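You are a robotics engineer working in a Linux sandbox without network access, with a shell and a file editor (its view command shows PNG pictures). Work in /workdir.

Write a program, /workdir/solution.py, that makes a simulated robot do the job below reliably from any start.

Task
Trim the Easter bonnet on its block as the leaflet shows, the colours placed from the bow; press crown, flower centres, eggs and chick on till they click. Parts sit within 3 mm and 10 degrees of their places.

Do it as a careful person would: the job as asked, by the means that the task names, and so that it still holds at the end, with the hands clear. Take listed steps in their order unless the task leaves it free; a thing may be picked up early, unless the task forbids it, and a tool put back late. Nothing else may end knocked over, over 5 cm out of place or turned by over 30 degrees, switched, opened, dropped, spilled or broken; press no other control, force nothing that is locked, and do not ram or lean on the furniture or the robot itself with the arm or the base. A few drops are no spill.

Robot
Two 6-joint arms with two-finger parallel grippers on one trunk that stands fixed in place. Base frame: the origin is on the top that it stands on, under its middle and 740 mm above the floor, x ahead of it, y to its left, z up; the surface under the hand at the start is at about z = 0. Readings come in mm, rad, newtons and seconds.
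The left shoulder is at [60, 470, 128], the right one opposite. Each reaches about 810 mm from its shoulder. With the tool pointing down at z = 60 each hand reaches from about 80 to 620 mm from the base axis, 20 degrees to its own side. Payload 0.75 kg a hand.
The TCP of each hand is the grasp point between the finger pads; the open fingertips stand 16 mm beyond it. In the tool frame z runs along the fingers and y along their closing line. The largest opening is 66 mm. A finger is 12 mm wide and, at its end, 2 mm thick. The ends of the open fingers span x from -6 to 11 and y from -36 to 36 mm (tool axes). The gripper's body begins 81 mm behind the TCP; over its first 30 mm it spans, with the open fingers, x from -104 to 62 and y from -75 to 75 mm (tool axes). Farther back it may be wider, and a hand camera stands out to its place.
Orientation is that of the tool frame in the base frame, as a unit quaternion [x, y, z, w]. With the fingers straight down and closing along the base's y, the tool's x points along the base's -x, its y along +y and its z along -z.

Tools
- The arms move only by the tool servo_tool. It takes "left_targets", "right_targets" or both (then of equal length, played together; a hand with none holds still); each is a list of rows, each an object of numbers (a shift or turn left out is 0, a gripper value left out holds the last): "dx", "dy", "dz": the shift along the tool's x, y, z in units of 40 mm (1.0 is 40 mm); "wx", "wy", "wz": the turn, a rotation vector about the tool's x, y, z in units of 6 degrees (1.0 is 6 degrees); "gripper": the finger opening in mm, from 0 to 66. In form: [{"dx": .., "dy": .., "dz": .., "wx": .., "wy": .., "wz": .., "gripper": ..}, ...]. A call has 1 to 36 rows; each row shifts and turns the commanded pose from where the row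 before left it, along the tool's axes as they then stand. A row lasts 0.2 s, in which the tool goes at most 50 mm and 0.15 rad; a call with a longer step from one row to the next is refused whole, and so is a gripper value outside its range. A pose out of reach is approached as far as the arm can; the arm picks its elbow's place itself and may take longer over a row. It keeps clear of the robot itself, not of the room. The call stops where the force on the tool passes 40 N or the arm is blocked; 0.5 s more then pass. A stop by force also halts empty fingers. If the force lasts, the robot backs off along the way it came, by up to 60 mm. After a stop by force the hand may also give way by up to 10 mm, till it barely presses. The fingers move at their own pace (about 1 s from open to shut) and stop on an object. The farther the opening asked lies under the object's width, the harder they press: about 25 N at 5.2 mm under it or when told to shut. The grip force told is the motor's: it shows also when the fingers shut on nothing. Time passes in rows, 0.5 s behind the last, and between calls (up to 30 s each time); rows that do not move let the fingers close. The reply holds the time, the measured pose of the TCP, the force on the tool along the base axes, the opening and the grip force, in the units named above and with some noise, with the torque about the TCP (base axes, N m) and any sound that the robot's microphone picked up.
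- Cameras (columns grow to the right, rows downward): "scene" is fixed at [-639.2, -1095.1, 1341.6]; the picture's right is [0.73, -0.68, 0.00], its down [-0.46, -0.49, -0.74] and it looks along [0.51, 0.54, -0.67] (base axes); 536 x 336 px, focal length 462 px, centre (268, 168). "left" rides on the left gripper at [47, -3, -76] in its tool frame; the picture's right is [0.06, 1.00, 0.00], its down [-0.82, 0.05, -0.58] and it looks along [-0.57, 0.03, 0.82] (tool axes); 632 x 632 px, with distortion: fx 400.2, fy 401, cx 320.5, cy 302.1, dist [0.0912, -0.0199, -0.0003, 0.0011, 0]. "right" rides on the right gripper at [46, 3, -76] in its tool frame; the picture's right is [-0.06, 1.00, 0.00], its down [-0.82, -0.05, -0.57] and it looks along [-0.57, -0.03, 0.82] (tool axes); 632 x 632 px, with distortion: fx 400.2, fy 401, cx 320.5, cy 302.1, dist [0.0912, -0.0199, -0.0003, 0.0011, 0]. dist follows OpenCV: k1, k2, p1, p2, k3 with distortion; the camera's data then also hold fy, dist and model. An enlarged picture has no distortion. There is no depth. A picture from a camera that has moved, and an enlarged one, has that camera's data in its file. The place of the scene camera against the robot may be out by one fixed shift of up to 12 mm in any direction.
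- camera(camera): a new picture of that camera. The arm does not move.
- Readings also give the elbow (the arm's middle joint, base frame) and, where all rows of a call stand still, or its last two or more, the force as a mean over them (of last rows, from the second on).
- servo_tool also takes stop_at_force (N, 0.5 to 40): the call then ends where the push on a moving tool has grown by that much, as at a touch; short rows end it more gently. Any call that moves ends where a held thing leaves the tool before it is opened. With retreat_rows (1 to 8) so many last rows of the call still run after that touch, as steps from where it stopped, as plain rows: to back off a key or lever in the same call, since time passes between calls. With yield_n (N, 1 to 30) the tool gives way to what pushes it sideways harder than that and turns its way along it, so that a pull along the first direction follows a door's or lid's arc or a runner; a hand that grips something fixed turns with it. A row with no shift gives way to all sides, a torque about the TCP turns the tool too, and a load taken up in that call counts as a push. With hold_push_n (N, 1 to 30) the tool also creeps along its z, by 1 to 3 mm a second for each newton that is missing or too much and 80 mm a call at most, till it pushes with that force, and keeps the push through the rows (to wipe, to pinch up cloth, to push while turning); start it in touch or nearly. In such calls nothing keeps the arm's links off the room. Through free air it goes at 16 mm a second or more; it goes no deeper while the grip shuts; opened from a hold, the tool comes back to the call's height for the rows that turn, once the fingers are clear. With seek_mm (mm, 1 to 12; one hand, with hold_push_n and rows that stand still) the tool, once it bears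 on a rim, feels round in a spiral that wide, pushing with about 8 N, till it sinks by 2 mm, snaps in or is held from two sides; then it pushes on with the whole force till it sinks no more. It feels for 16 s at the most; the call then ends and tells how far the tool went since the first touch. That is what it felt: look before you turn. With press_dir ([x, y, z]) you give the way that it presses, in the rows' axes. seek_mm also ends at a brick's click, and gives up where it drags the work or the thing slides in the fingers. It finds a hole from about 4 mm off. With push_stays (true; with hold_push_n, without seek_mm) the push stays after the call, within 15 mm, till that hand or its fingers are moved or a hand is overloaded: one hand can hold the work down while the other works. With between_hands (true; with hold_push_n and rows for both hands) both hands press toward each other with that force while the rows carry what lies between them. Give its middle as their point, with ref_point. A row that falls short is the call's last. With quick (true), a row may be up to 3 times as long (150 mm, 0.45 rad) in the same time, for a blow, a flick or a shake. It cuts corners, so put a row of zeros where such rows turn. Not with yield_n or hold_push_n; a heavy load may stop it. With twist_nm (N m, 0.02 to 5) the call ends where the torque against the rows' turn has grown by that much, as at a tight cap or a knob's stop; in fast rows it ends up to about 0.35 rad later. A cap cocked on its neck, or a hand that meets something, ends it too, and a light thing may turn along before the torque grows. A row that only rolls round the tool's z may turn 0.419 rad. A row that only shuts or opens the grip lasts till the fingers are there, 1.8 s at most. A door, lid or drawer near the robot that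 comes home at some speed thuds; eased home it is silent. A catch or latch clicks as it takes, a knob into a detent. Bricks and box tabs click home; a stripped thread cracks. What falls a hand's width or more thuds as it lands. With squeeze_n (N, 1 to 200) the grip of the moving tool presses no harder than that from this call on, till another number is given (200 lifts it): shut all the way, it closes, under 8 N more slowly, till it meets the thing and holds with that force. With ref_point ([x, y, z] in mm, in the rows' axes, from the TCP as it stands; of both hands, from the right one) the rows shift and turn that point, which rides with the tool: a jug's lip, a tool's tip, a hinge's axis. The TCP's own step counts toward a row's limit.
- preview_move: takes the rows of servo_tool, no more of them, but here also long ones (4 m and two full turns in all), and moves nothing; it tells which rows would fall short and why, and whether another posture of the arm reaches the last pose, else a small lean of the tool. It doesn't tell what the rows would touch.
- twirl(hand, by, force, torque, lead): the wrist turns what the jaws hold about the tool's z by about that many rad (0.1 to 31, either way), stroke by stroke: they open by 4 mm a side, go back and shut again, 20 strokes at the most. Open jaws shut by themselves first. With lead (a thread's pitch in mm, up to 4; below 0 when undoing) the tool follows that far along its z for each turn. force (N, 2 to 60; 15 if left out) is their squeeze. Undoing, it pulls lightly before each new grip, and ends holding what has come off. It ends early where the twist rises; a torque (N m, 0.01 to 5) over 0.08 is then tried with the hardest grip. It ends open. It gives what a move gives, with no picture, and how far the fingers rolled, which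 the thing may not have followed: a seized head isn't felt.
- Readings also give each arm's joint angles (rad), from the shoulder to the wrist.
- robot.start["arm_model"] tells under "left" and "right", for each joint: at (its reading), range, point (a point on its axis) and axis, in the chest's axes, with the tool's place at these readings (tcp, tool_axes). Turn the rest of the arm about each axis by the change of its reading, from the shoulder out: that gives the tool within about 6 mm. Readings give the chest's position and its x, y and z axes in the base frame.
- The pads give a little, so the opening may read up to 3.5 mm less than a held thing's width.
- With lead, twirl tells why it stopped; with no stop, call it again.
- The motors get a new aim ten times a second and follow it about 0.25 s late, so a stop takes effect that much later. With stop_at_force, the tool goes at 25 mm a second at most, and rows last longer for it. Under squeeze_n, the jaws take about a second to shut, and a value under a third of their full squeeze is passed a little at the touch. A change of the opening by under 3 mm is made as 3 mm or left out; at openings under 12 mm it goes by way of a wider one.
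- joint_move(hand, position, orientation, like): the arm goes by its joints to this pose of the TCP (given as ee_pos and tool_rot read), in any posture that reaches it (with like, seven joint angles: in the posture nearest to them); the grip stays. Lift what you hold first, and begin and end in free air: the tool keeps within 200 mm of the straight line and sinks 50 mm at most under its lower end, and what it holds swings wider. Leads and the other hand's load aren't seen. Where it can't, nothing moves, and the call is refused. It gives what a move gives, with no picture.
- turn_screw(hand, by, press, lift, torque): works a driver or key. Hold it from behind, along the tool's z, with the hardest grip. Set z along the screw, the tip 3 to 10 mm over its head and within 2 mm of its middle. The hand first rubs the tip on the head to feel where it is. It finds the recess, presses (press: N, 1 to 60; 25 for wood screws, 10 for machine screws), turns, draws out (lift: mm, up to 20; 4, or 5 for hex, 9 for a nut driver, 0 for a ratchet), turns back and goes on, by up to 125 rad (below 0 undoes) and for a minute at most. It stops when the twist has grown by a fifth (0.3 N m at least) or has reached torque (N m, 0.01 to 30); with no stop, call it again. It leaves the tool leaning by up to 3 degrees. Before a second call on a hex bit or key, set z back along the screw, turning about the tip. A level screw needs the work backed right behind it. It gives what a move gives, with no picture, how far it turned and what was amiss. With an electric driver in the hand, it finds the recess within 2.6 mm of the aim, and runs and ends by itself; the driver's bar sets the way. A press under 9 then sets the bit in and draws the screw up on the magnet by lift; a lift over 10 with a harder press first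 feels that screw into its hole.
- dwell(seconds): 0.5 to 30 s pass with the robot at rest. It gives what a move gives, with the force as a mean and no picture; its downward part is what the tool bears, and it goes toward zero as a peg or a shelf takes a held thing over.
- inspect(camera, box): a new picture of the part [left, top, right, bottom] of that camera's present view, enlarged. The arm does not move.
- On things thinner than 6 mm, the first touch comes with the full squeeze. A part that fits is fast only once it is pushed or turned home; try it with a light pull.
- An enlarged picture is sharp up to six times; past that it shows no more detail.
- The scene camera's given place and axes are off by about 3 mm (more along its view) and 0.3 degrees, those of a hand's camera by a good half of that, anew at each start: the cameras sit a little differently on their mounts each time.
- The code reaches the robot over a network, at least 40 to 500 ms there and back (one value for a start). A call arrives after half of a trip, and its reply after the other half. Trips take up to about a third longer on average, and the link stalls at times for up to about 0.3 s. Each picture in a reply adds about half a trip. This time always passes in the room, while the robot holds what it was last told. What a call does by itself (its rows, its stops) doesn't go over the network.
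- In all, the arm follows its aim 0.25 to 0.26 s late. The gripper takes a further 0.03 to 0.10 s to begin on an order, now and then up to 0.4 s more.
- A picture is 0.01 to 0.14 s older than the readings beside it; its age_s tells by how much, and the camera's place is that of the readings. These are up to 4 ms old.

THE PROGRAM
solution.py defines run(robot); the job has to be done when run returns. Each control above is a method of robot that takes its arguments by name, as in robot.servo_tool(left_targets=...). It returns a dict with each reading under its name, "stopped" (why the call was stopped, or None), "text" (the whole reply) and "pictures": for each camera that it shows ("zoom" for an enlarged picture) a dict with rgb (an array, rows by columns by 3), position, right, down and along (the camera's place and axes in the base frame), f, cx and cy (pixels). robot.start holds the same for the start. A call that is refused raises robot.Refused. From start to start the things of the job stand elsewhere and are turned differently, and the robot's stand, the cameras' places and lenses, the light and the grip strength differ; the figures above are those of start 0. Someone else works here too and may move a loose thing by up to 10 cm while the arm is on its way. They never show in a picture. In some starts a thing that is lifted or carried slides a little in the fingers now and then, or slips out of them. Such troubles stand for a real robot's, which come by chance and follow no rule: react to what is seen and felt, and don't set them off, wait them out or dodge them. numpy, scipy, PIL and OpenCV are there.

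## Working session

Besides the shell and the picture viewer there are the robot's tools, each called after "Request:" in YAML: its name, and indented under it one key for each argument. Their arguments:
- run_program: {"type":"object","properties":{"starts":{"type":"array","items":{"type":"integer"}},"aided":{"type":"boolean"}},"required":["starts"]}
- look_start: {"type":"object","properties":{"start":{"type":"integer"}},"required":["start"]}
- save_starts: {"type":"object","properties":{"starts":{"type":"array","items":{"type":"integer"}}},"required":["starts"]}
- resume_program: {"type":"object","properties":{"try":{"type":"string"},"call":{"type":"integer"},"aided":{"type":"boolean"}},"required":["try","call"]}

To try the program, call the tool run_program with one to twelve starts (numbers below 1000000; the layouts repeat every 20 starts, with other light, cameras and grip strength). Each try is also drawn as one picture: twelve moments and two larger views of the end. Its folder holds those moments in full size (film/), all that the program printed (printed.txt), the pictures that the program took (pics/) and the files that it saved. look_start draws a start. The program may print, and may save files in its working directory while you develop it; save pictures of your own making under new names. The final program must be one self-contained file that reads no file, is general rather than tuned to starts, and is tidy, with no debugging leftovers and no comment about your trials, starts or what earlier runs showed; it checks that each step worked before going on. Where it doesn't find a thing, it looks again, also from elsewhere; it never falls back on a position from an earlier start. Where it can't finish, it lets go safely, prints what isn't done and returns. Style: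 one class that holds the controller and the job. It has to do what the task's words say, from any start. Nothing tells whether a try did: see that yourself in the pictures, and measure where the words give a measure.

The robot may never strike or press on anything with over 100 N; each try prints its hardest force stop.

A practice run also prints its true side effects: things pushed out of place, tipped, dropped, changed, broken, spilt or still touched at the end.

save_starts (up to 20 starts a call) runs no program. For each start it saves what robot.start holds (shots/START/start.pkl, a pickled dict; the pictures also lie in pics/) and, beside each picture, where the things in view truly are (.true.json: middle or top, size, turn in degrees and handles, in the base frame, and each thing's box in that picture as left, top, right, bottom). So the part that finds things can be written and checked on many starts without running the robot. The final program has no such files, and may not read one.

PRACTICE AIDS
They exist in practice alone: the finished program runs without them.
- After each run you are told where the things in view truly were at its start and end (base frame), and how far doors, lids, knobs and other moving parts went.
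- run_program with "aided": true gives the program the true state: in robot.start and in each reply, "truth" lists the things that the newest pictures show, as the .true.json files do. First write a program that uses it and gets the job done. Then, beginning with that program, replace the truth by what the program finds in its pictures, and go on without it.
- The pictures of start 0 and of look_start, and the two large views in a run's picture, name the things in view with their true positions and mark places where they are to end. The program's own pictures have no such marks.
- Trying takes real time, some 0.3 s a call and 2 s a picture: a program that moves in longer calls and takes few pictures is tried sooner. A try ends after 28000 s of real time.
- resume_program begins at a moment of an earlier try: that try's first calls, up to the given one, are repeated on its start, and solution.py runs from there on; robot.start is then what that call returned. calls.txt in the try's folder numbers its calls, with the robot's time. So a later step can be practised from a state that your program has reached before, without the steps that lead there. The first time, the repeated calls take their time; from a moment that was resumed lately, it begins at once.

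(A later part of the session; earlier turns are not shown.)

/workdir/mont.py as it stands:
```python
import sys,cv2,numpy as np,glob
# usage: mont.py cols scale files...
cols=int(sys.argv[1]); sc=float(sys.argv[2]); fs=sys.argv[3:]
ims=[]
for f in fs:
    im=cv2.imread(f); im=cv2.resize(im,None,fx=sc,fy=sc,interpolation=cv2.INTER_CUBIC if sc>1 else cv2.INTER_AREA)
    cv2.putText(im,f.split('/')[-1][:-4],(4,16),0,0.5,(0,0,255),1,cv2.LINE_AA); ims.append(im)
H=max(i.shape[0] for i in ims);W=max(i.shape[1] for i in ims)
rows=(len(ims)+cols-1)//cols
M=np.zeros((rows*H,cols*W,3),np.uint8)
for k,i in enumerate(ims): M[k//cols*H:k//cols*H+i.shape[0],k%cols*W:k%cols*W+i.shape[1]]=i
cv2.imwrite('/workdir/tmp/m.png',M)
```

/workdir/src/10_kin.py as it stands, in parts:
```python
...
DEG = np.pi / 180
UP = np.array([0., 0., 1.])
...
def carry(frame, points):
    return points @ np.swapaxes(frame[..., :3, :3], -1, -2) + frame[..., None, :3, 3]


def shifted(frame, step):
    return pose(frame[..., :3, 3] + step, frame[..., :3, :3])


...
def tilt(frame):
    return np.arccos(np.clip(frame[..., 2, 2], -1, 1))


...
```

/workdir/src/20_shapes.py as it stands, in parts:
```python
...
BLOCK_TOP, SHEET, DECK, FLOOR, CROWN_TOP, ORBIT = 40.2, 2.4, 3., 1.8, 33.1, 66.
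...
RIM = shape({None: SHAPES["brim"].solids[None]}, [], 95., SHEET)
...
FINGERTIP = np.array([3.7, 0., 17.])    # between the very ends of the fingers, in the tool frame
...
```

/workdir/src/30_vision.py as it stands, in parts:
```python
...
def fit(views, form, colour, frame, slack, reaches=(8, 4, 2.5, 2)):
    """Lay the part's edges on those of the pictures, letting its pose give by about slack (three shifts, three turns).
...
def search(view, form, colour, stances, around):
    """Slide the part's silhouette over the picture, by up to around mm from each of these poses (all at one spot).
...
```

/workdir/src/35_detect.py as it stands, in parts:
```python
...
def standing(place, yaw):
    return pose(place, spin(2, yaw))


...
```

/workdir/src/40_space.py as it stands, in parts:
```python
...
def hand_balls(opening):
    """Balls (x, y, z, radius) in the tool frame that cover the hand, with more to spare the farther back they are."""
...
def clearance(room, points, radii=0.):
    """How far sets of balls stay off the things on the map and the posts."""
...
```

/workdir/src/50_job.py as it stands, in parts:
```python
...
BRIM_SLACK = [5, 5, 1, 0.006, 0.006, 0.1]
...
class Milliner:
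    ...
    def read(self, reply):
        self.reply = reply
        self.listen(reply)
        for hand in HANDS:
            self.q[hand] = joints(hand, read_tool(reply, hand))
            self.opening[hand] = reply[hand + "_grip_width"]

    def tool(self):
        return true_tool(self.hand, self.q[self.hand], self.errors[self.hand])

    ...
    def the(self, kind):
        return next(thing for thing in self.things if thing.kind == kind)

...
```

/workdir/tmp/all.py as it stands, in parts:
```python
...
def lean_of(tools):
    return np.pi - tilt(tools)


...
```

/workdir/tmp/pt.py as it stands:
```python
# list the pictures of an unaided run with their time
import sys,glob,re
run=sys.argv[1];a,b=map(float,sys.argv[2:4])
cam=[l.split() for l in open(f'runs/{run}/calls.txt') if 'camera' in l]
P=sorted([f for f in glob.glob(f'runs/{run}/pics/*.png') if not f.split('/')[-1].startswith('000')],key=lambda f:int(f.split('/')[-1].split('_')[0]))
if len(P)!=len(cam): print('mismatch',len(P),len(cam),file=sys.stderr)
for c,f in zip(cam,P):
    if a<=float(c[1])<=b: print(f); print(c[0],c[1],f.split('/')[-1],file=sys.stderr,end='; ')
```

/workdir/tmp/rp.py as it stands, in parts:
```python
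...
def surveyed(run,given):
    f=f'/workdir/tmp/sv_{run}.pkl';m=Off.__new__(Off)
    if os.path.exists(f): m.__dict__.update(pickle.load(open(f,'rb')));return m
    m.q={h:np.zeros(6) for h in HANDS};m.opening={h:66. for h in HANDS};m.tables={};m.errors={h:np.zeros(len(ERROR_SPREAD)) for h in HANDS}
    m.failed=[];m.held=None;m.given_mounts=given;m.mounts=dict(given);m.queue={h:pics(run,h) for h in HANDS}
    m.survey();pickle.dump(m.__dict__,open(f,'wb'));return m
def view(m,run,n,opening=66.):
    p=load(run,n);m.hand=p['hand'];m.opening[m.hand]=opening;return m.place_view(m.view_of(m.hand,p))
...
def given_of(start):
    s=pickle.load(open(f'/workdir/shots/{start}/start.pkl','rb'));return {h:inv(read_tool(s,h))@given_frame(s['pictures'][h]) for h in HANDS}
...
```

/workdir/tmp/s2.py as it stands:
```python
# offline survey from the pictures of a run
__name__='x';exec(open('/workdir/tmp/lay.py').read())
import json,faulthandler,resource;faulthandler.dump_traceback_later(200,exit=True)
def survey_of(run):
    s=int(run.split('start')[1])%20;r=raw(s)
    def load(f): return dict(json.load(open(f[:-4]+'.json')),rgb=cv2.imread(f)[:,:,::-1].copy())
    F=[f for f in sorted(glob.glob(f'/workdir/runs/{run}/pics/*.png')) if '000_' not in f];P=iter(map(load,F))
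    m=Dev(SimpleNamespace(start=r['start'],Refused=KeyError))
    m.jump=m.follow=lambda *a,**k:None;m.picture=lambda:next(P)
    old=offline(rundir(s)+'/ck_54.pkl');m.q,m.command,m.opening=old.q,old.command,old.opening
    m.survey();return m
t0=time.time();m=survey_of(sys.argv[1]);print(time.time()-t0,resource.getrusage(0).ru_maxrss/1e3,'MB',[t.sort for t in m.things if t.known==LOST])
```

```bash
cd /workdir && cat src/35_detect.py && cat exp/s2.py && cat mk.sh && cat tmp/m1.py | head -30
```

```text
# ---------------------------------------------------------------- finding things

COUNT = {("block", "wood"): 1, ("brim", "straw"): 1, ("crown", "straw"): 1, ("band", "lilac"): 1, ("nest", "brown"): 1,
         ("leaf", "green"): 3, ("large", "pink"): 1, ("large", "lilac"): 1, ("large", "purple"): 1,
         ("small", "purple"): 1, ("small", "white"): 1, ("small", "pink"): 1, ("centre", "gold"): 3,
         ("chick", "gold"): 1, ("egg", "blue"): 1, ("egg", "orange"): 1, ("egg", "lime"): 1}
ROLLING = ("egg", "centre", "chick")
WORK_AREA = (np.array([150., 100.]), 800.)     # its middle and radius
AHEAD = pose([300, 0, 0])       # where the search begins for a thing that was never seen
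LOST, ROUGH, SURE = range(3)    # how well a thing's pose is known


def part(sort, frame, known):
    """A thing of the job: the step it is in place for; how often it was searched for, missed, kept off its pin, stuck on it."""
    return SimpleNamespace(sort=sort, kind=sort[0], frame=frame, known=known, step=None, sweeps=0, misses=0, balks=0, sticks=0)


def middle(kind, frame):
    return frame[..., :3, 3] + frame[..., :3, 2] * SHAPES[kind].height / 2


def standing(place, yaw):
    return pose(place, spin(2, yaw))


def levels(kind, frame):
    """Heights of the points all over the part."""
    return carry(frame, np.vstack(SHAPES[kind].solids[None]))[..., 2]


def rested(kind, place, yaw, tip, twist=0.):
    """The part twisted, tipped toward the heading yaw, and set down with its middle over the place."""
    rot = spin(2, yaw) @ spin(1, tip) @ spin(2, twist)
    frame = pose(place - rot[..., 2] * SHAPES[kind].height / 2, rot)
    return shifted(frame, UP * (place[2] - levels(kind, frame).min(-1))[..., None])


def stances(kind, place, tumbled):
    """The ways in which the part may rest at that place: as it is laid out, or after a fall."""
    period = SHAPES[kind].period if kind != "brim" else 0
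    twists = np.arange(6) * period / 6 if period else np.zeros(1)
    frames = [*standing(place, twists), *(rested(kind, place, np.arange(16) * np.pi / 8, np.pi / 2) if kind in ROLLING else [])]
    if tumbled and kind != "block":
        frames += [] if kind in ("brim", "band") else [*rested(kind, place, twists, np.pi)]
        for tip in {"brim": (12, 24), "band": (12, 25, 45, 65, 90)}.get(kind, (25, 50, 75, 100, 130, 155)):
            frames += [*rested(kind, place, np.arange(12)[:, None] * np.pi / 6, tip * DEG, twists[::3]).reshape(-1, 4, 4)]
    return frames


def silhouette(view, form, frame):
    mask = np.zeros(view.label.shape, np.uint8)
    for points in (carry(frame, solid) for solid in form.solids[None]):
        ahead = points[(points - view.frame[:3, 3]) @ view.frame[:3, 2] > 10]
        if len(ahead):
            hull = cv2.convexHull(np.float32(np.clip(project(view, ahead), -4000, 4000)))
            cv2.fillConvexPoly(mask, np.int32(hull * 16), 1, shift=4)
    return mask


def hide(view, form, frame, margin=2):
    """Mark what this shape covers in the picture as not to be seen."""
    view.label[cv2.dilate(silhouette(view, form, frame), np.ones((2 * margin + 1,) * 2)) > 0] = LABEL["dark"]


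def screens(other, thing, view):
    """Whether the other thing stands beside this one on the camera's side, or sits above it on the same pin."""
    if thing.step and other.step and thing.step[1] == other.step[1]:
        return other.frame[2, 3] > thing.frame[2, 3]
    place = middle(thing.kind, thing.frame)
    away, camera = (middle(other.kind, other.frame) - place)[:2], (view.frame[:3, 3] - place)[:2]
    return norm(away) > SHAPES[other.kind].radius and away @ camera > norm(away) * SHAPES[thing.kind].radius


def toward_bow(view, frame):
    """The brim's pose, turned to where the picture shows its red bow; None if it doesn't."""
    arcs = np.stack([circle(radius, 5, 360) for radius in range(80, 90, 2)])
    red = np.mean(labels_at(view, project(view, carry(frame, arcs))) == LABEL["red"], 0)
    windows = np.array([np.roll(red, -k) for k in range(-9, 10)])
    best = windows.sum(0).argmax()
    if windows[:, best].sum() > 4:
        return frame @ pose(rot=spin(2, (best + np.average(range(-9, 10), weights=windows[:, best])) * DEG))


def toward_beak(view, frame):
    """The chick upright, turned about its head to where the picture shows its beak and eyes; and how clearly it does."""
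    turned = pose(carry(frame, HEAD[None])[0], spin(2, np.arange(360) * DEG)) @ pose(-HEAD)
    head, beak, eyes = (np.log(colours_at(view, project(view, carry(turned, points))) + 8)
                        for points in (HEAD[None] + UP * 8, BEAK, EYES))
    red = beak - np.median(head, 0)
    front = np.sum(turned[:, :3, 0] * unit(view.frame[:3, 3] - carry(frame, HEAD[None])), 1)
    score = np.mean(red[..., 0] - red[..., 1], 1) + 0.2 * np.mean(np.median(head[..., 0]) - eyes[..., 0], 1)
    score = np.mean([np.roll(score, k) for k in range(-3, 4)], 0) * np.clip(1 + 3 * front, 0, 1)
    return turned[score.argmax()], score.max()


def belied(view, kind, frame):
    """Whether a flower centre, an egg or the nest shows the camera its other end: one end is darker in the middle."""
    along = unit(view.frame[:3, 3] - frame[:3, 3]) @ frame[:3, 2]
    top = along > 0
    rings = [(8, 2 * top), (18.5, 3 + 8 * top)] if kind == "nest" else [(r, SHAPES[kind].height * top) for r in (1.2, 4.3)]
    inner, outer = np.median(colours_at(view, project(view, carry(frame, lathe(rings, 16).reshape(2, -1, 3))))[..., 0], 1)
    if kind == "nest":
        return abs(along) > 0.8 and (inner < 0.9 * outer) != top
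    return abs(along) > {"centre": 0.4, "egg": 0.75}.get(kind, 1) and (inner < 0.75 * outer) == top


def trimmed(brim, things):
    """The shape of the brim with the flowers and eggs among these things on it, and with the pins that still show."""
    solids = {None: RIM.solids[None], "red": SHAPES["brim"].solids["red"], "darker": []}
    frames = [inv(brim.frame) @ thing.frame for thing in things]
    for thing, frame in zip(things, frames):
        if thing.kind in (*CUPS, "egg"):
            solids.setdefault(thing.sort[1], []).extend(carry(frame, solid) for solid in SHAPES[thing.kind].solids[None])
    capped = [frame[:2, 3] for thing, frame in zip(things, frames) if thing.kind in (*ROLLING, "small")]
    crowned = any(thing.kind == "crown" for thing in things)
    pins = SHAPES["brim"].solids["darker"] + [pin(0, 41, DECK + CROWN_PIN_TOP, 0)] * crowned
    solids["darker"] = [solid for solid in pins if all(norm(solid[0, :2] - place) > 10 for place in capped)]
    return shape({tint: group for tint, group in solids.items() if group}, [], 95., 54.)


def brim_turn(views, form, frame):
    """How far the brim of that shape is turned from that pose, by where the pictures show the colours of all that is on it."""
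    turns, score = np.arange(-45, 46) * DEG / 3, 0
    marks = {tint: np.vstack(solids) for tint, solids in form.solids.items() if tint not in (None, "darker", "red")}
    marks = {tint: points[::len(points) // 150] for tint, points in marks.items()}
    marks["red"] = np.array([[83.2 + x, y, 6] for x in (-2, 0, 2) for y in range(-9, 10, 2)])
    for place in (solid[:12, :2].mean(0) for solid in form.solids.get("darker", [])):
        colour = "green" if round((heading(place) / DEG - 20) / 60) % 2 else "brown"
        if norm(place) > 1:
            marks[colour] = np.vstack([*marks.get(colour, []), lathe([(1.2, z) for z in range(4, 18, 3)], 4, place)])
    for view in views:
        for colour, points in marks.items():
            labels = labels_at(view, project(view, carry(frame @ pose(rot=spin(2, turns)), points)))
            right, hidden = is_colour(labels, colour), labels == LABEL["dark"]
            score = score + np.sum(right + hidden * right.sum() / (np.sum(~hidden) + 1), 1)
    return turns[np.argmax(np.convolve(np.pad(score, 2, "edge"), [1, 2, 3, 2, 1], "valid") - 300 * np.abs(turns))]


def comes_along(before, after, brim):
    """Whether the bonnet has moved with the camera between these pictures, rather than stayed in that pose."""
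    points = carry(brim, np.vstack([circle(radius, SHEET, 4 * radius) for radius in range(2, 106, 2)]))
    first = labels_at(before, project(before, points))
    stayed, moved = (labels_at(after, project(view, points)) for view in (after, before))
    telling = np.all(np.array([first, stayed, moved]) != LABEL["dark"], 0) & (stayed != moved)
    return np.sum(telling & (moved == first)) > 0.6 * np.sum(telling & (stayed == first)) + 15


def judge(views, sort, found, form=None):
    """Add how much of the fitted part shows, has its colour, and has bare table around it; and one figure for all that."""
    form, labels, within, around = form or SHAPES[sort[0]], [], [], []
    for view in views:
        points, normals = outline(view, form.solids[None], found.frame)
        pixels = project(view, carry(found.frame, points))
        labels.append(view.label[silhouette(view, form, found.frame) > 0])
        within.append(labels_at(view, pixels - 3 * normals))
        around.append(labels_at(view, pixels + 4 * normals))
    labels, within, around = map(np.concatenate, (labels, within, around))
    found.sort, found.view = sort, views[0]
    found.shown = np.sum(within != LABEL["dark"]) / (len(within) + 1)
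    found.filled = is_colour(labels, sort[1], True).sum() / (np.sum(labels != LABEL["dark"]) + 1)
    found.bare = np.sum(around == LABEL["table"]) / (np.sum(around != LABEL["dark"]) + 1)
    found.quality = found.share * found.filled
    return found


def slack_of(kind, frame, tumbled=False):
    """How far the pose of a resting part is free to differ from the one assumed."""
    if tumbled and kind != "block":
        return np.r_[20, 20, 12, [0.15 if tilt(frame) > 0.1 or kind not in ("brim", "egg", "centre") else 0.025] * 2, 0.3]
    return np.r_[20, 20, 6 if kind in ROLLING else 1, [0.15 if tilt(frame) > 0.1 else 0.01] * 2, 0.3]


def propped(kind, frame):
    """Whether an egg or a flower centre would need something to lean on to stay in that pose."""
    on_end = tilt(frame) < 0.1 or kind == "centre" and tilt(frame) > np.pi - 0.1
    return kind in ("egg", "centre") and not on_end and abs(tilt(frame) - LYING[kind]) > 0.3


def examine(views, sort, place, around, doubt=0., tumbled=False):
    """The best fit of this sort of part within about around mm of the place. Doubt (0 to 1) is that in the camera's pose."""
    (kind, colour), form = sort, SHAPES[sort[0]]
    scores, frames = map(np.array, zip(*(search(view, form, colour, stances(kind, place, tumbled), around) for view in views)))
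    places, misses = meeting(views, middle(kind, frames))
    scores, frames = scores.mean(0) - 0.02 * misses, shifted(frames[0], places - middle(kind, frames[0]))
    scores, fits = scores - [0.06 * propped(kind, frame) for frame in frames], []
    for k in np.argsort(-scores)[:5 * len(views) if tumbled else 3 if kind in ROLLING else 1]:
        if scores[k] < max(0.4 if tumbled else 0.45, scores.max() - 0.12):
            break
        slack = slack_of(kind, frames[k], tumbled) + doubt * np.array([0, 0, 30, 0.08, 0.08, 0])
        size = form.radius * views[0].focal[0] / norm(frames[k, :3, 3] - views[0].frame[:3, 3])
        coarse = [size * 0.3 * doubt + 8, size * 0.15 * doubt + 8] if doubt > 0.5 else [4 + size / 6] * tumbled
        found = fit(views, form, colour, frames[k], slack, [*coarse, max(4, size / 8), 4, 2.5, 2])
        if kind == "brim" and (frame := toward_bow(views[0], found.frame)) is not None:
            found = fit(views, form, colour, frame, slack, (5, 3, 2, 2))
        judge(views, sort, found)
        found.quality += 0.5 * (scores[k] - scores.max())
        found.quality -= 0.15 * sum(belied(view, kind, found.frame) for view in views if len(views) > 1)
        fits.append(found)
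    return max(fits, key=lambda found: found.quality - 0.12 * propped(kind, found.frame), default=None)


def spot(view, sorts, doubt=0., tumbled=False, bonnet=None):
    """All parts of these sorts that the picture shows on the table, or on the bonnet if its place is given."""
    results, bare = [], cv2.integral(np.uint8(view.label == LABEL["table"]))
    for colour in dict.fromkeys(sort[1] for sort in sorts):
        mask = np.uint8(view.label == LABEL[colour] if colour == "lime" else is_colour(view.label, colour))
        for _ in range(3):
            mask = cv2.morphologyEx(cv2.morphologyEx(mask, cv2.MORPH_CLOSE, np.ones((3, 3))), cv2.MORPH_OPEN, np.ones((3, 3)))
            count, blobs, stats, centres = cv2.connectedComponentsWithStats(mask)
            for k in range(1, count):
                left, top = np.maximum(stats[k, :2] - stats[k, 2:4].max(), 0)
                right, bottom = np.minimum(stats[k, :2] + stats[k, 2:4] + stats[k, 2:4].max(), view.size)
                on_table = bare[bottom, right] - bare[top, right] - bare[bottom, left] + bare[top, left] > stats[k, 4] / 2
                fits = []
                for sort, level in ((sort, level) for sort in sorts for level in (0, BLOCK_TOP + 6)):
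                    form = SHAPES[sort[0]]
                    place = at_height(view, centres[k], level + min(form.radius, form.height / 2))
                    if sort[1] != colour or stats[k, 4] <= 30 or place is None or norm(place[:2] - WORK_AREA[0]) > WORK_AREA[1]:
                        continue
                    if not (bonnet is not None and norm((place - bonnet)[:2]) < 100 if level else on_table):
                        continue
                    distance = norm(place - view.frame[:3, 3])
                    fill = stats[k, 4] * (distance / view.focal[0]) ** 2 / (np.pi * form.radius ** 2)
                    if distance < 650 and view.frame[2, 3] > 0.45 * distance and 0.2 < fill < 5:
                        fits.append(examine([view], sort, np.r_[place[:2], level], form.radius * 1.2, doubt, tumbled))
                best = max(filter(None, fits), key=lambda found: found.quality, default=None)
                if best and best.quality > 0.35 and best.shown > 0.3:
                    results.append(best)
                    mask[cv2.dilate(silhouette(view, SHAPES[best.sort[0]], best.frame), np.ones((5, 5))) > 0] = 0
                else:
                    mask[blobs == k] = 0
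    return results


def coloured(view, sort, frame, block=None):
    """The share of the part's silhouette that has its colour; None if less than half of it shows past the block."""
    points = np.vstack(SHAPES[sort[0]].solids[None])[::7]
    points = carry(frame, points if sort[0] == "band" else points * 0.75 + np.array([0, 0, points[:, 2].mean()]) * 0.25)
    labels, sights = labels_at(view, project(view, points)), points - view.frame[:3, 3]
    clear = (labels != LABEL["dark"]) & (sights @ view.frame[:3, 2] > 20)
    if block is not None:
        clear &= norm((points + sights * (BLOCK_TOP - points[:, 2:]) / sights[:, 2:] - block.frame[:3, 3])[:, :2]) > 80
    return np.mean(is_colour(labels[clear], sort[1], True)) if clear.mean() > 0.5 else None


def apart(one, other):
    return norm(middle(one.sort[0], one.frame) - middle(other.sort[0], other.frame))


def clash(one, other):
    """Whether these two can't both be where they seem to be."""
    sizes = sorted(SHAPES[found.sort[0]].radius for found in (one, other))
    nested = (one.sort[0] in ROLLING) != (other.sort[0] in ROLLING) and one.sort[1] != other.sort[1]
    return apart(one, other) < 0.7 * sum(sizes) and not nested


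def gather(sightings, views):
    """Merge what several pictures show into things, and keep the best attested ones."""
    groups, candidates, things = [], [], []
    for found in sorted(sightings, key=lambda found: -found.quality * found.points ** 0.3):
        alike = [group for group in groups if group[0].sort == found.sort and clash(group[0], found)]
        alike[0].append(found) if alike else groups.append([found])
    block = max((group for group in groups if group[0].sort[0] == "block"), key=len, default=[None])[0]
    for group in groups:
        (kind, colour), shown = group[0].sort, [found.view for found in group[:5]]
        trials = [fit(shown, SHAPES[kind], colour, found.frame, slack_of(kind, found.frame), (5, 3, 2))
                  for found in group[:3 if kind in ROLLING else 1]]
        best = max(trials, key=lambda trial: trial.share)
        shares = [coloured(view, (kind, colour), best.frame, None if kind == "block" else block) for view in views]
        shares = [share for share in shares if share is not None]
        if shares and np.median(shares) > 0.5:
            score = np.mean(shares) * np.sqrt(len(group)) * np.mean([found.quality for found in group[:3]]) * best.share
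            candidates.append((score, part((kind, colour), best.frame, ROUGH if kind in ROLLING else SURE)))
    for score, thing in sorted(candidates, key=lambda pair: -pair[0]):
        wanted = sum(other.sort == thing.sort for other in things) < COUNT[thing.sort]
        if wanted and score > 0.2 and not any(clash(thing, other) for other in things):
            things.append(thing)
    for sort, count in COUNT.items():
        things += [part(sort, AHEAD, LOST) for _ in range(count - sum(thing.sort == sort for thing in things))]
    return things


# ---------------------------------------------------------------- calibration
# An arm's errors: six joint offsets, the sag of three joints, and nudges of its stand and of its hand.

ERROR_SPREAD = np.r_[0.02, 0.02, 0.02, 0.05, 0.04, 0.06, 0.002, 0.002, 0.01, [6.] * 3, [0.008] * 3, 0.3, 0.3, 0.5, [0.004] * 3]


def gravity(hand, q):
    """Roughly the torque of the arm's weight on each joint, in N m."""
    tool, axes, points = links(hand, q)
    loads = [(7.8, 2, points[..., 1, :] * 0.35 + points[..., 2, :] * 0.65),
             (7.4, 3, points[..., 2, :] * 0.45 + points[..., 3, :] * 0.55),
             (8.8, 5, points[..., 3, :] + 80 * tool[..., :3, 2])]
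    torque = np.zeros(q.shape)
    for weight, bearers, centre in loads:
        moment = np.cross(centre[..., None, :] - points, [0, 0, -weight / 1000])
        torque[..., :bearers] += np.sum(moment * axes, -1)[..., :bearers]
    return torque


def joint_error(hand, q, errors):
    return errors[:6] + gravity(hand, q) * [0, errors[6], errors[7], errors[8], errors[8], 0]


def stand(hand, errors):
    return nudged(pose(SHOULDER[hand]), errors[9:15]) @ pose(-SHOULDER[hand])


def flange(errors):
    return nudged(pose(FINGERTIP), errors[15:]) @ pose(-FINGERTIP)


def true_tool(hand, q, errors):
    return stand(hand, errors) @ links(hand, q + joint_error(hand, q, errors))[0] @ flange(errors)


def true_joints(hand, tool, errors):
    """The joint readings at which the TCP truly has that pose."""
    q = joints(hand, inv(stand(hand, errors)) @ tool @ inv(flange(errors)))
    return q - joint_error(hand, q, errors)


def mount_by_fingers(views, mount, opening):
    """The camera's pose on the tool, put right by where the fingers are in all of these pictures."""
    view = altered(views[0], frame=mount, rgb=np.uint16([np.median(rows, 0) for rows in zip(*(view.rgb for view in views))]))
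    form, shifts = fingers(opening), np.array(list(product(range(-9, 10), repeat=3)))
    points, normals = (rows[::3] for rows in outline(view, form.solids[None], pose()))
    pixels = project(view, points + shifts[:, None])
    outer, inner = (np.minimum(colours_at(view, pixels + side * normals).mean(-1), 80) for side in (4, -4))
    starts = pose(shifts[np.argmax(np.sum(outer - inner, 1))] + np.outer(range(-1, 5), UP))
    fits = [fit([view], form, "dark", start, [3, 3, 3, 0.001, 0.001, 0.001], (6, 4, 3, 2)) for start in starts]
    return inv(max(fits, key=lambda found: found.share).frame) @ mount


def calibrate(sightings, mounts, errors):
    """Both arms' errors, from fits of things that stand on the table and that several pictures show."""
    marks, index = [], []
    for found in sightings:
        near = [k for k, mark in enumerate(marks) if mark.sort == found.sort
                and (COUNT[mark.sort] == 1 or norm(mark.frame[:2, 3] - found.frame[:2, 3]) < 35)]
        index.append(near[0] if near else len(marks))
        marks += [] if near else [found]
    index = np.array(index)
    local = np.array([inv(found.view.frame) @ found.frame for found in sightings])
    q = np.array([found.view.q for found in sightings])
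    left = np.array([found.view.hand == "left" for found in sightings])
    period = np.array([np.pi / 3 * (SHAPES[found.sort[0]].period == np.pi / 3) for found in sightings])
    roots = []
    for found, turns in zip(sightings, period):
        floor = np.diag(np.square([0.25, 0.25, 0.25, 0.002, 0.002, 0.005 if turns else 10.]))
        axes = np.kron(np.eye(2), found.view.frame[:3, :3])
        firm = axes.T @ found.information @ inv(np.eye(6) + floor @ found.information) @ axes
        values, vectors = np.linalg.eigh((firm + firm.T) / 2)
        roots.append(np.sqrt(np.maximum(values, 0))[:, None] * vectors.T)
    roots, size = np.array(roots), len(ERROR_SPREAD)

    def residuals(x):
        cameras = np.zeros_like(local)
        for hand, mine, own in zip(HANDS, (left, ~left), x[:2 * size].reshape(2, -1) * ERROR_SPREAD):
            cameras[mine] = true_tool(hand, q[mine], own) @ mounts[hand]
        frames, mark = cameras @ local, x[2 * size:].reshape(-1, 3)[index]
        off = np.c_[frames[:, :2, 3] - mark[:, :2], frames[:, 2, 3], -frames[:, 1, 2], frames[:, 0, 2],
                    wrap(heading(frames[:, :3, 0]) - mark[:, 2] / 50, np.pi / 3) * (period > 0)]
        return (roots @ (off.reshape(-1, 2, 3) @ cameras[:, :3, :3]).reshape(-1, 6, 1))[..., 0]

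    x = np.r_[np.concatenate([errors[hand] / ERROR_SPREAD for hand in HANDS]),
              np.ravel([[*mark.frame[:2, 3], 50 * heading(mark.frame[:3, 0])] for mark in marks])]
    prior = np.r_[np.ones(2 * size), np.zeros(3 * len(marks))]
    for width in (100, 30, 10, 5, 3, 3, 3, 3):
        now = residuals(x)
        weight = 1 / np.sqrt(1 + np.sum(now ** 2, 1, keepdims=True) / width ** 2)
        slope = np.array([((residuals(x + step) - now) * weight).ravel() for step in np.eye(len(x)) * 1e-4]) * 1e4
        x = x - np.linalg.solve(slope @ slope.T + np.diag(prior + 1e-4), slope @ (now * weight).ravel() + prior * x)
    return dict(zip(HANDS, x[:2 * size].reshape(2, -1) * ERROR_SPREAD))


def run(robot):
    m=Dev(robot,'/workdir/tmp/ck_219.pkl');m.robot.real=300
    for h in HANDS: m.command[h]=read_tool(robot.start,h)
    try:
        print(robot.start['text'][:300])
        m.jump(m.q['left']);t=m.held
        m.attempt(lambda: m.check_hold(m.look()))
        m.attempt(lambda: m.lift(35))
        for _ in range(10):
            if t.step: break
            m.attempt(m.advance)
        m.withdraw()
    except Cap: print('CAP')
    print(' '*3100,'END',len(m.undone()))
#!/bin/bash
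cd /workdir; cat src/*.py devjob.py $1 > solution.py; python -m py_compile solution.py
import sys,glob,json,pickle,re
exec(''.join(open(f).read() for f in sorted(glob.glob('/workdir/src/*.py'))))
np.set_printoptions(precision=2,suppress=True,linewidth=200)
def pics(run,hand):
    out=[]
    for f in sorted(glob.glob(f'/workdir/runs/{run}/pics/*_{hand}.png'),key=lambda f:int(f.split('/')[-1].split('_')[0]))[1:13]:
        p=json.load(open(f[:-4]+'.json'));p['rgb']=cv2.imread(f)[:,:,::-1].copy();out.append(p)
    return out
def state(run):
    return pickle.load(open(sorted(glob.glob(f'/workdir/runs/{run}/ck_*.pkl'),key=lambda f:int(f.split('_')[-1][:-4]))[0],'rb'))
def med(run,hand):
    P=pics(run,hand);t=table_colour(P);V=[make_view(p,t) for p in P]
    return altered(V[0],rgb=np.uint16(np.median([v.rgb for v in V],0))),V
def draw(view,form,frame):
    im=np.clip(view.rgb[:,:,::-1]/SHADES*1.5,0,255).astype(np.uint8)
    for u in project(view,carry(frame,outline(view,form.solids[None],frame)[0])): cv2.circle(im,tuple(int(v+.5) for v in u),0,(0,0,255),-1)
    return im
if __name__=='__main__':
    for run in sys.argv[1:]:
        d=state(run);ims=[]
        for hand in HANDS:
            v,V=med(run,hand);print(run,hand,gap(d['mounts'][hand],d['given_mounts'][hand])[:3])
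            for m in ('given_mounts','mounts'): ims.append(draw(altered(v,frame=d[m][hand]),fingers(66),pose())[150:500])
        cv2.imwrite('/workdir/tmp/m.png',np.vstack([np.hstack(ims[:2]),np.hstack(ims[2:])]))
```

```bash
cd /workdir && sed -n '/^def outline/,$p' src/30_vision.py
```

```text
def outline(view, solids, frame):
    """Points of the part, with their picture normals, along the outline that convex solids have together."""
    points, normals, pixels, polygons = [], [], [], []
    for solid in solids:
        flat = project(view, carry(frame, solid))
        hull = cv2.convexHull(flat.astype(np.float32), returnPoints=False)[:, 0]
        after = np.roll(hull, -1)
        side = flat[after] - flat[hull]
        length = norm(side) + 1e-9
        inside = (np.abs(flat - view.size / 2) < view.size).all(1)
        ends = np.r_[0, np.cumsum(length * (inside[hull] & inside[after]) + 1e-9)]
        count = int(np.clip(ends[-1] / 3, 8, 240))
        walked = (np.arange(count) + 0.5) * ends[-1] / count
        k = np.searchsorted(ends, walked) - 1
        share = ((walked - ends[k]) / length[k])[:, None]
        points.append(solid[hull[k]] * (1 - share) + solid[after[k]] * share)
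        pixels.append(flat[hull[k]] + side[k] * share)
        normals.append(side[k, ::-1] * [1, -1] / length[k, None])
        polygons.append(np.rint(np.clip(flat[hull], -4000, 4000) * 16).astype(np.int32))
    points, normals, pixels = np.vstack(points), np.vstack(normals), np.vstack(pixels)
    covered = np.zeros(view.label.shape, np.uint8)
    for polygon in polygons:
        cv2.fillConvexPoly(covered, polygon, 1, shift=4)
    beyond = np.clip(np.rint(pixels + 2 * normals), 0, view.size - 1).astype(int)
    free = covered[beyond[:, 1], beyond[:, 0]] == 0
    return points[free], normals[free]


def facing(view, ring, frame):
    points, faces = ring
    sight = carry(inv(frame), view.frame[None, :3, 3]) - points
    return np.sum(sight * faces, 1) > 0.3 * norm(sight)


def find_edges(view, points, normals, reach, colour):
    """Look along each normal for an edge: one that leaves the colour (or a "darker" thing), else the sharpest.

    Returns the pixels found, where one was found, and where the picture was clear enough to tell."""
    start = project(view, points)
    step = max(0.5, reach / 12)
    offsets = np.arange(-np.ceil(reach / step) - 6, np.ceil(reach / step) + 7) * step
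    line = start[:, None] + normals[:, None] * offsets[:, None]
    profile = colours_at(view, line)
    slope = norm(profile[:, 2:] - profile[:, :-2]) / (2 * step)
    before, peak, after = slope[:, 4:-6], slope[:, 5:-5], slope[:, 6:-4]
    score = np.minimum(peak, 12 + peak / 4) * ((peak >= before) & (peak > after) & (peak > 2.5))
    score = score / (1 + (offsets[6:-6] / reach) ** 2)
    labels = labels_at(view, line)
    dark = labels == LABEL["dark"]
    hidden = dark[:, 11:-1] & dark[:, 12:] | dark[:, :-12] & dark[:, 1:-11]
    hidden &= colour != "dark"
    if colour in ("dark", "darker"):
        score = score * ((profile[:, 7:-5] - profile[:, 5:-7]).sum(-1) > 0)
    elif colour:
        own = is_colour(labels, colour, True).astype(float)
        inner = (own[:, :-12] + own[:, 2:-10] + own[:, 4:-8]) / 3
        outer = (own[:, 8:-4] + own[:, 10:-2] + own[:, 12:]) / 3
        score = score * np.minimum(1, 1.5 * inner) * (1 - 0.85 * outer)
    rows, best = np.arange(len(start)), score.argmax(1)
    before, peak, after = before[rows, best], peak[rows, best], after[rows, best]
    offset = offsets[6:-6][best] + step * np.clip((before - after) / np.minimum(2 * (before - 2 * peak + after), -1e-6), -1, 1)
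    found = (score[rows, best] > 0.6) & ~hidden[rows, best]
    return start + normals * offset[:, None], found, found | ~hidden[:, hidden.shape[1] // 2]


def match_edges(view, form, colour, frame, reach):
    """Rows of [point of the part, picture normal, pixel found, is of the outline], and the outline's clear length."""
    rows, clear = [np.zeros((0, 8))], 0
    for tint, solids in form.solids.items():
        points, normals = outline(view, solids, frame)
        if len(points) and (tint is None or reach <= 8):
            pixels, found, seen = find_edges(view, carry(frame, points), normals, reach, tint or colour)
            rows.append(np.c_[points, normals, pixels, np.full(len(points), tint is None)][found])
            clear += seen.sum() * (tint is None)
    scale = view.focal[0] / norm(frame[:3, 3] - view.frame[:3, 3])
    for ring in form.creases if reach <= 4 else ():
        flat = project(view, carry(frame, ring[0]))
        along = np.roll(flat, -1, 0) - np.roll(flat, 1, 0)
        keep = facing(view, ring, frame)
        keep &= np.arange(len(keep)) % max(1, int(5 / np.mean(norm(along)) + 0.5)) == 0
        if keep.any() and scale > 1.5:
            normals = along[keep, ::-1] * [1, -1] / (norm(along[keep])[:, None] + 1e-9)
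            pixels, found, _ = find_edges(view, carry(frame, ring[0][keep]), normals, min(reach, 0.8 * scale), None)
            rows.append(np.c_[ring[0][keep], normals, pixels, np.zeros(keep.sum())][found])
    return np.vstack(rows), clear


def misfit(view, rows, frame):
    """How far the matched edges lie off the part's, and how that changes with a nudge of the part."""
    points = carry(frame, rows[:, :3])
    across = np.sum(project(view, points + np.vstack([np.zeros(3), np.eye(3) / 100])[:, None]) * rows[:, 3:5], -1)
    pull = (across[1:] - across[0]).T * 100
    return np.sum(rows[:, 5:7] * rows[:, 3:5], 1) - across[0], np.c_[pull, np.cross(points - frame[:3, 3], pull)]


def fit(views, form, colour, frame, slack, reaches=(8, 4, 2.5, 2)):
    """Lay the part's edges on those of the pictures, letting its pose give by about slack (three shifts, three turns).

    Returns its pose, the information on that, the share of the clear outline that fits, and how many points do."""
    prior, firmness = frame, np.diag(1 / np.square(slack))
    for reach in reaches:
        matches = [match_edges(view, form, colour, frame, reach) for view in views]
        for width in (reach / 2, reach / 4, reach / 5):
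            information, pull, good = np.zeros((6, 6)), firmness @ gap(prior, frame), 0
            for view, (rows, _) in zip(views, matches):
                error, slope = misfit(view, rows, frame)
                weight = min(1, 50 / (len(rows) + 1)) / (width ** 2 + error ** 2) * width ** 2 / (width ** 2 + error ** 2)
                information += slope.T @ (slope * weight[:, None])
                pull += slope.T @ (error * weight)
                good += np.sum((np.abs(error) < 1.) * rows[:, 7])
            frame = nudged(frame, np.linalg.solve(information + firmness, pull))
    return SimpleNamespace(frame=frame, information=information, points=good,
                           share=good / (sum(clear for _, clear in matches) + 3))


def overlap(image, mask):
    """The image's mean under the mask, for each place of the mask on it."""
    return cv2.matchTemplate(image, mask / mask.sum(), cv2.TM_CCORR)


def search(view, form, colour, stances, around):
    """Slide the part's silhouette over the picture, by up to around mm from each of these poses (all at one spot).

    Returns the best agreement (from -1 to 1) for each of them, and the pose that has it."""
    centre = carry(stances[0], np.array([[0, 0, form.height / 2]]))[0]
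    sight = centre - view.frame[:3, 3]
    grain = max(form.radius, form.height / 2) / 20
    axes = np.linalg.qr(np.c_[sight, view.frame[:3, :2]])[0]
    axes = (axes * np.sign(axes[:, 0] @ sight))[:, [1, 2, 0]]
    half, margin = 30, int(around / grain) + 1
    lens = SimpleNamespace(frame=pose(view.frame[:3, 3], axes), focal=norm(sight) / grain, centre=half, dist=np.zeros(5))
    steps = np.arange(-half - margin, half + margin + 1) * grain
    labels = labels_at(view, project(view, centre + steps[:, None] * axes[:, 0] + steps[:, None, None] * axes[:, 1]))
    clear = np.float32(labels != LABEL["dark"])
    own = np.float32(is_colour(labels, colour))
    exact = np.float32(labels == LABEL[colour])
    scores, frames = [], []
    for stance in stances:
        body = np.zeros((2 * half + 1,) * 2, np.uint8)
        for solid in form.solids[None]:
            hull = cv2.convexHull(np.float32(project(lens, carry(stance, solid))))
            cv2.fillConvexPoly(body, np.int32(hull * 16), 1, shift=4)
        body = cv2.erode(body, np.ones((2, 2)), anchor=(0, 0)) & cv2.erode(body, np.ones((2, 2)), anchor=(1, 1))
        rim = np.float32(cv2.dilate(body, np.ones((7, 7))) - body)
        body = np.float32(body)
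        score = overlap(own * 0.8 + exact * 0.2 + (1 - clear) * 0.55, body) - 0.5 * overlap(own + (1 - clear) * 0.3, rim)
        for ring in form.marks:
            mark = np.zeros_like(body)
            dots = np.rint(project(lens, carry(stance, ring[0][facing(view, ring, stance)]))).astype(int)
            mark[dots[:, 1], dots[:, 0]] = 1
            if len(dots):
                score += 0.3 * overlap(clear - own, mark)
        row, column = np.unravel_index(score.argmax(), score.shape)
        ray = sight + ((column - margin) * axes[:, 0] + (row - margin) * axes[:, 1]) * grain
        scores.append(score.max())
        frames.append(shifted(stance, ray * sight[2] / ray[2] - sight))
    return np.array(scores), np.array(frames)


def meeting(views, points):
    """Where the cameras' rays through their points (views by cases by 3) meet, and by how much they miss each other."""
    rays = unit(points - np.array([view.frame[None, :3, 3] for view in views]))
    across = np.eye(3) * 1.003 - rays[..., None] * rays[..., None, :]
    place = np.linalg.solve(across.sum(0), (across @ points[..., None]).sum(0))
    return place[..., 0], norm((across @ (points[..., None] - place))[..., 0]).max(0)
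```

```bash
cd /workdir && cat devjob.py && cat exp/s1.py && cat tmp/o4.py && cat > tmp/p1.py <<'EOF'
exec(open('/workdir/tmp/rp.py').read())
run='082_start227';m=surveyed(run,given_of(227))
brim,block=m.the('brim'),m.the('block')
print(block.frame[:3,3])
V={n:view(m,run,n) for n in (479,484,488,494,497,499,502,505,508,512,515,520,523)}
fr=standing([*block.frame[:2,3],BLOCK_TOP],0)
for n in (494,497):
    fr=search(V[n],RIM,'straw',[fr],60)[1][0];f=fit([V[n]],RIM,'straw',fr,BRIM_SLACK,(24,12,6,3,2));fr=f.frame;print(n,f.share,fr[:3,3])
for n in (499,502,505):
    f=fit([V[n]],RIM,'straw',fr,[5,5,3,.05,.05,.1],(24,12,6,3,2));print(n,f.share,f.frame[:3,3],tilt(f.frame)/DEG)
room=SimpleNamespace(field=m.field,posts=np.array([[*fr[:2,3],95,BLOCK_TOP+SHEET,-np.inf]]))
for n,v in V.items():
    print(n,'tip',carry(v.tool,FINGERTIP[None])[0],'lean',lean_of(v.tool)/DEG,'z',v.tool[:3,2],'free',clearance(room,carry(v.tool,hand_balls(66)[:,:3]),hand_balls(66)[:,3]))
v=V[505]
for dz in range(0,-40,-5):
    t=shifted(v.tool,UP*dz);B=hand_balls(66);P=carry(t,B[:,:3]);c=clearance(room,P[:,None],B[:,3:]);k=c.argmin();print(dz,carry(t,FINGERTIP[None])[0,2].round(1),c.min().round(1),B[k],P[k])
EOF
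time python tmp/p1.py
```

```text
import pickle,os,time,glob,traceback
np.set_printoptions(precision=2,suppress=True,linewidth=200)
class Cap(BaseException): pass
class Tap:
    def __init__(s,robot): s.robot=robot;s.n=0;s.start=robot.start;s.time=0;s.truth=None;s.odd=None;s.Refused=robot.Refused;s.cap=1e9;s.t0=time.time();s.real=1e9
    def __getattr__(s,name):
        def call(**kw):
            if s.time>s.cap or time.time()-s.t0>s.real: raise Cap()
            r=getattr(s.robot,name)(**kw);s.n+=1;s.time=r.get('time_s',s.time)
            if r.get('truth'): s.truth=r['truth']
            odd=[l for l in r['text'].split('\n') if l.strip() and 'joints allow' not in l and 'stops so far' not in l and not l.startswith(('left_','right_','time_s','chest','truth'))]
            if odd and name!='camera' and odd!=s.odd: print(f'  [{s.n}] TEXT',str(odd)[:300],[k for k in r if not k.startswith(('left','right','time_s','chest','truth','text','stopped','pictures'))])
            if name!='camera': s.odd=odd
            return r
        return call
def draw(view,fits,scale=1):
    im=cv2.resize(np.clip(view.rgb[:,:,::-1]/SHADES,0,255).astype(np.uint8),None,fx=scale,fy=scale,interpolation=cv2.INTER_CUBIC)
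    for form,frame,*txt in fits:
        P=[outline(view,s,frame)[0] for s in form.solids.values()]+[r[0][facing(view,r,frame)] for r in form.creases]
        for u in project(view,carry(frame,np.vstack(P))): cv2.circle(im,tuple(int(v) for v in np.clip((u+.5)*scale,-999,9999)),0,(0,0,255),-1)
    return im
class Dev(Milliner):
    def __init__(s,robot,ck=None):
        c=Tap(robot)
        if ck:
            s.__dict__.update(pickle.load(open(ck,'rb')));s.robot=c;c.n=s.calls;s.clicked=False;s.field=distance_field(s.heights);patch(s);s.read(robot.start if 'left_ee_pos' in robot.start else s.reply)
        else: super().__init__(c)
    def note(s,*w):
        if w[0]=='route' and w[1]<w[2]+5: return
        if w[0]=='MISHAP':
            s.mishaps=getattr(s,'mishaps',0)+1;w=(*w,'@',' < '.join(f'{f.name}:{f.lineno}' for f in traceback.extract_tb(w[1].__traceback__)[::-1]))
        print(f'[{s.robot.n} {s.robot.time:.0f}s {s.hand[0]}]',*[np.round(x,2) if isinstance(x,(float,np.ndarray)) else x for x in w])
    def save(s,tag=''):
        s.calls=s.robot.n;d={k:v for k,v in s.__dict__.items() if k not in('robot','field')};d['reply']={k:v for k,v in s.reply.items() if k!='pictures'}
        d['heights']=np.float32(s.heights)
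        pickle.dump(d,open(f'ck_{s.calls}.pkl','wb'));s.note('checkpoint',tag)
    def look(s):
        p=s.picture();v=s.place_view(s.view_of(s.hand,p));v.n=s.robot.n
        pickle.dump(dict(pic={k:x for k,x in p.items() if k!='rgb'},png=cv2.imencode('.png',p['rgb'])[1],hand=s.hand,opening=dict(s.opening),things=s.things,held=s.held,truth=s.robot.truth),open(f'v_{v.n}.pkl','wb'))
        return v
    def show(s,view,*fits):
        cv2.imwrite(f'd_{view.n}.jpg',draw(view,[(SHAPES[k] if isinstance(k,str) else k,f) for k,f in fits]),[cv2.IMWRITE_JPEG_QUALITY,92])
    def tick_off(s,thing,step):
        super().tick_off(thing,step);s.save()
def patch(m):
    if not hasattr(m,'failed'): m.failed=[]
    m.held=getattr(m,'held',None);m.mishap=None
    m.adrift=getattr(m,"adrift",set());m.wall=getattr(m,"wall",None) or GRID[0,(m.heights==900).all(0),1].min()
    for t in m.things:
        t.sweeps=getattr(t,"sweeps",0);t.misses=getattr(t,"misses",0);t.balks=getattr(t,"balks",0);t.sticks=getattr(t,"sticks",0)
        if not hasattr(t,'known'): t.known=ROUGH if t.kind in ROLLING else SURE
    for sort,count in COUNT.items():
        m.things+=[part(sort,pose([300,0,0]),LOST) for _ in range(count-sum(t.sort==sort for t in m.things))]
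    if not hasattr(m,'checks'): m.checks=[(("flower",c),a) for (k,c),a in STEPS if k=="large"]
class D(Dev):
    lie=False
    def in_place(s,*a): return super().in_place(*a) and not s.lie
def run(robot):
    m=D(robot,'/workdir/tmp/ck_218.pkl');m.robot.real=420
    for h in HANDS: m.command[h]=read_tool(robot.start,h)
    try:
        m.jump(m.q['left']);egg=m.held
        m.let_go(True)
        for k in (16,12,15):
            t=egg if k==16 else next(t for t in m.things if t.step==STEPS[k])
            t.step,t.known=None,ROUGH;print('=== TEST',STEPS[k])
            m.attempt(m.advance)
            if k!=16:
                m.lie=True;m.attempt(m.advance);m.lie=False;t.sticks+=2
            for _ in range(8):
                if t.step: break
                m.attempt(m.advance)
        m.withdraw()
    except Cap: print('CAP')
    print(' '*3100,'END',len(m.undone()))
exec(open('/workdir/tmp/rp.py').read())
for run,start,last,pics_,held,hn,op,dz,calls in (('076_start218',218,16,(984,987),('egg','orange'),995,25,8.7,946),('076_start219',219,2,(232,235),('band','lilac'),244,61,25,211)):
    m=surveyed(run,given_of(start));m.opening={h:66. for h in HANDS};m.show=lambda *a:None
    for t in m.things: t.balks=t.sticks=0
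    brim=m.the('brim');brim.step=STEPS[0];brim.frame=standing([*m.the('block').frame[:2,3],BLOCK_TOP],0)
    brim.frame=toward_bow(view(m,run,1017 if start==218 else 116),brim.frame)
    for st in STEPS[1:last]:
        t=next(t for t in m.things if t.sort==st[0] and not t.step);t.step=st;t.known=SURE
    m.move_bonnet(brim.frame)
    t=next(t for t in m.things if t.sort==held);m.held=t;t.known=SURE;t.width=25.4 if start==218 else 62.2;t.hold_quality=.7
    t.hold=inv(view(m,run,hn,op).tool)@shifted(m.seat(STEPS[last]),UP*dz)
    for _ in range(2): m.check_bonnet([view(m,run,n,op) for n in pics_])
    t.hold=inv(view(m,run,hn,op).tool)@shifted(m.seat(STEPS[last]),UP*dz)
    d=dict(m.__dict__);d.pop('show');d.pop('queue',None);d.update(calls=calls,command={},adrift=set(HANDS),hand='left',reply={},mishap=None)
    pickle.dump(d,open(f'/workdir/tmp/ck_{start}.pkl','wb'))
[315.23 228.32   0.23]
494 0.8608695652173913 [319.56 225.45  39.8 ]
497 0.875 [318.   225.41  40.37]
499 0.9647058823529412 [319.17 224.73  40.5 ] 0.5614396756826324
502 0.4411764705882353 [310.66 225.12  40.81] 2.5096717468439023
505 0.32673267326732675 [311.29 225.34  40.3 ] 2.2209754262328296
479 tip [281.49 333.8   64.62] lean 34.839054404475334 z [ 0.16 -0.55 -0.82] free 27.226264049671755
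484 tip [281.5  333.77  46.34] lean 35.20158423464827 z [ 0.17 -0.55 -0.82] free 16.31878018857342
488 tip [280.09 331.96  15.46] lean 35.51056015882057 z [ 0.16 -0.56 -0.81] free 8.692281571344367
494 tip [281.59 357.73  89.84] lean 14.733953003224173 z [ 0.22 -0.13 -0.97] free 41.34838533191062
497 tip [242.04 338.78  83.7 ] lean 14.960924448595025 z [ 0.22 -0.14 -0.97] free 25.72373565637411
499 tip [280.9  322.11  54.44] lean 23.207098651093492 z [ 0.   -0.39 -0.92] free 11.627101842422082
502 tip [280.27 323.91  20.54] lean 23.30085537051795 z [-0.   -0.4  -0.92] free -2.6922345694465832
505 tip [280.5  324.09   5.35] lean 23.377659638185424 z [-0.   -0.4  -0.92] free -2.5392422344787917
508 tip [259.09 323.1   79.46] lean 0.02219528303977601 z [-0.  0. -1.] free 36.85139776857462
512 tip [298.55 338.57  79.34] lean 0.4097540829764166 z [ 0.    0.01 -1.  ] free 36.5953882142631
515 tip [275.68 326.45  53.69] lean 1.0236745485228989 z [ 0.02  0.01 -1.  ] free 14.025485854023145
520 tip [276.99 325.84  18.78] lean 1.7026129107613426 z [ 0.03 -0.   -1.  ] free 3.5436788677632296
523 tip [276.92 325.33   4.7 ] lean 1.6786034598390185 z [ 0.03  0.   -1.  ] free 1.0640126023821552
0 5.4 -2.5 [  8.5 -34.8  17.    0. ] [314.97 317.82   7.96]
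-5 0.4 -2.5 [  8.5 -34.8  17.    0. ] [314.97 317.82   2.96]
-10 -4.6 -2.5 [  8.5 -34.8  17.    0. ] [314.97 317.82  -2.04]
-15 -9.6 -2.5 [  8.5 -34.8  17.    0. ] [314.97 317.82  -7.04]
-20 -14.6 -2.5 [  8.5 -34.8  17.    0. ] [314.97 317.82 -12.04]
-25 -19.6 -2.5 [  8.5 -34.8  17.    0. ] [314.97 317.82 -17.04]
-30 -24.6 -2.5 [  8.5 -34.8  17.    0. ] [314.97 317.82 -22.04]
-35 -29.6 -2.5 [  8.5 -34.8  17.    0. ] [314.97 317.82 -27.04]
real	0m58.424s
user	0m59.878s
sys	0m0.993s
```

```bash
cd /workdir && python mont.py 8 0.3 $(python tmp/pt.py 082_start227 1150 1420)
```

```text
477 1161.0 529_left.png; 480 1178.1 533_left.png; 483 1183.0 536_left.png; 485 1190.1 538_left.png; 495 1211.7 548_left.png; 498 1223.4 551_left.png; 500 1228.7 553_left.png; 502 1236.9 555_left.png; 504 1244.5 558_left.png; 506 1248.3 560_left.png; 509 1259.9 563_left.png; 511 1266.5 565_left.png; 514 1281.2 568_left.png; 517 1292.9 571_left.png; 520 1300.6 574_left.png; 523 1315.2 578_left.png; 525 1320.6 580_left.png; 528 1333.8 583_left.png; 532 1351.0 587_right.png; 535 1355.8 590_right.png; 538 1366.0 593_right.png; 542 1384.8 598_left.png; 544 1390.1 600_left.png; 546 1398.2 602_left.png; 548 1401.8 604_left.png; 551 1417.6 607_left.png; 
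```

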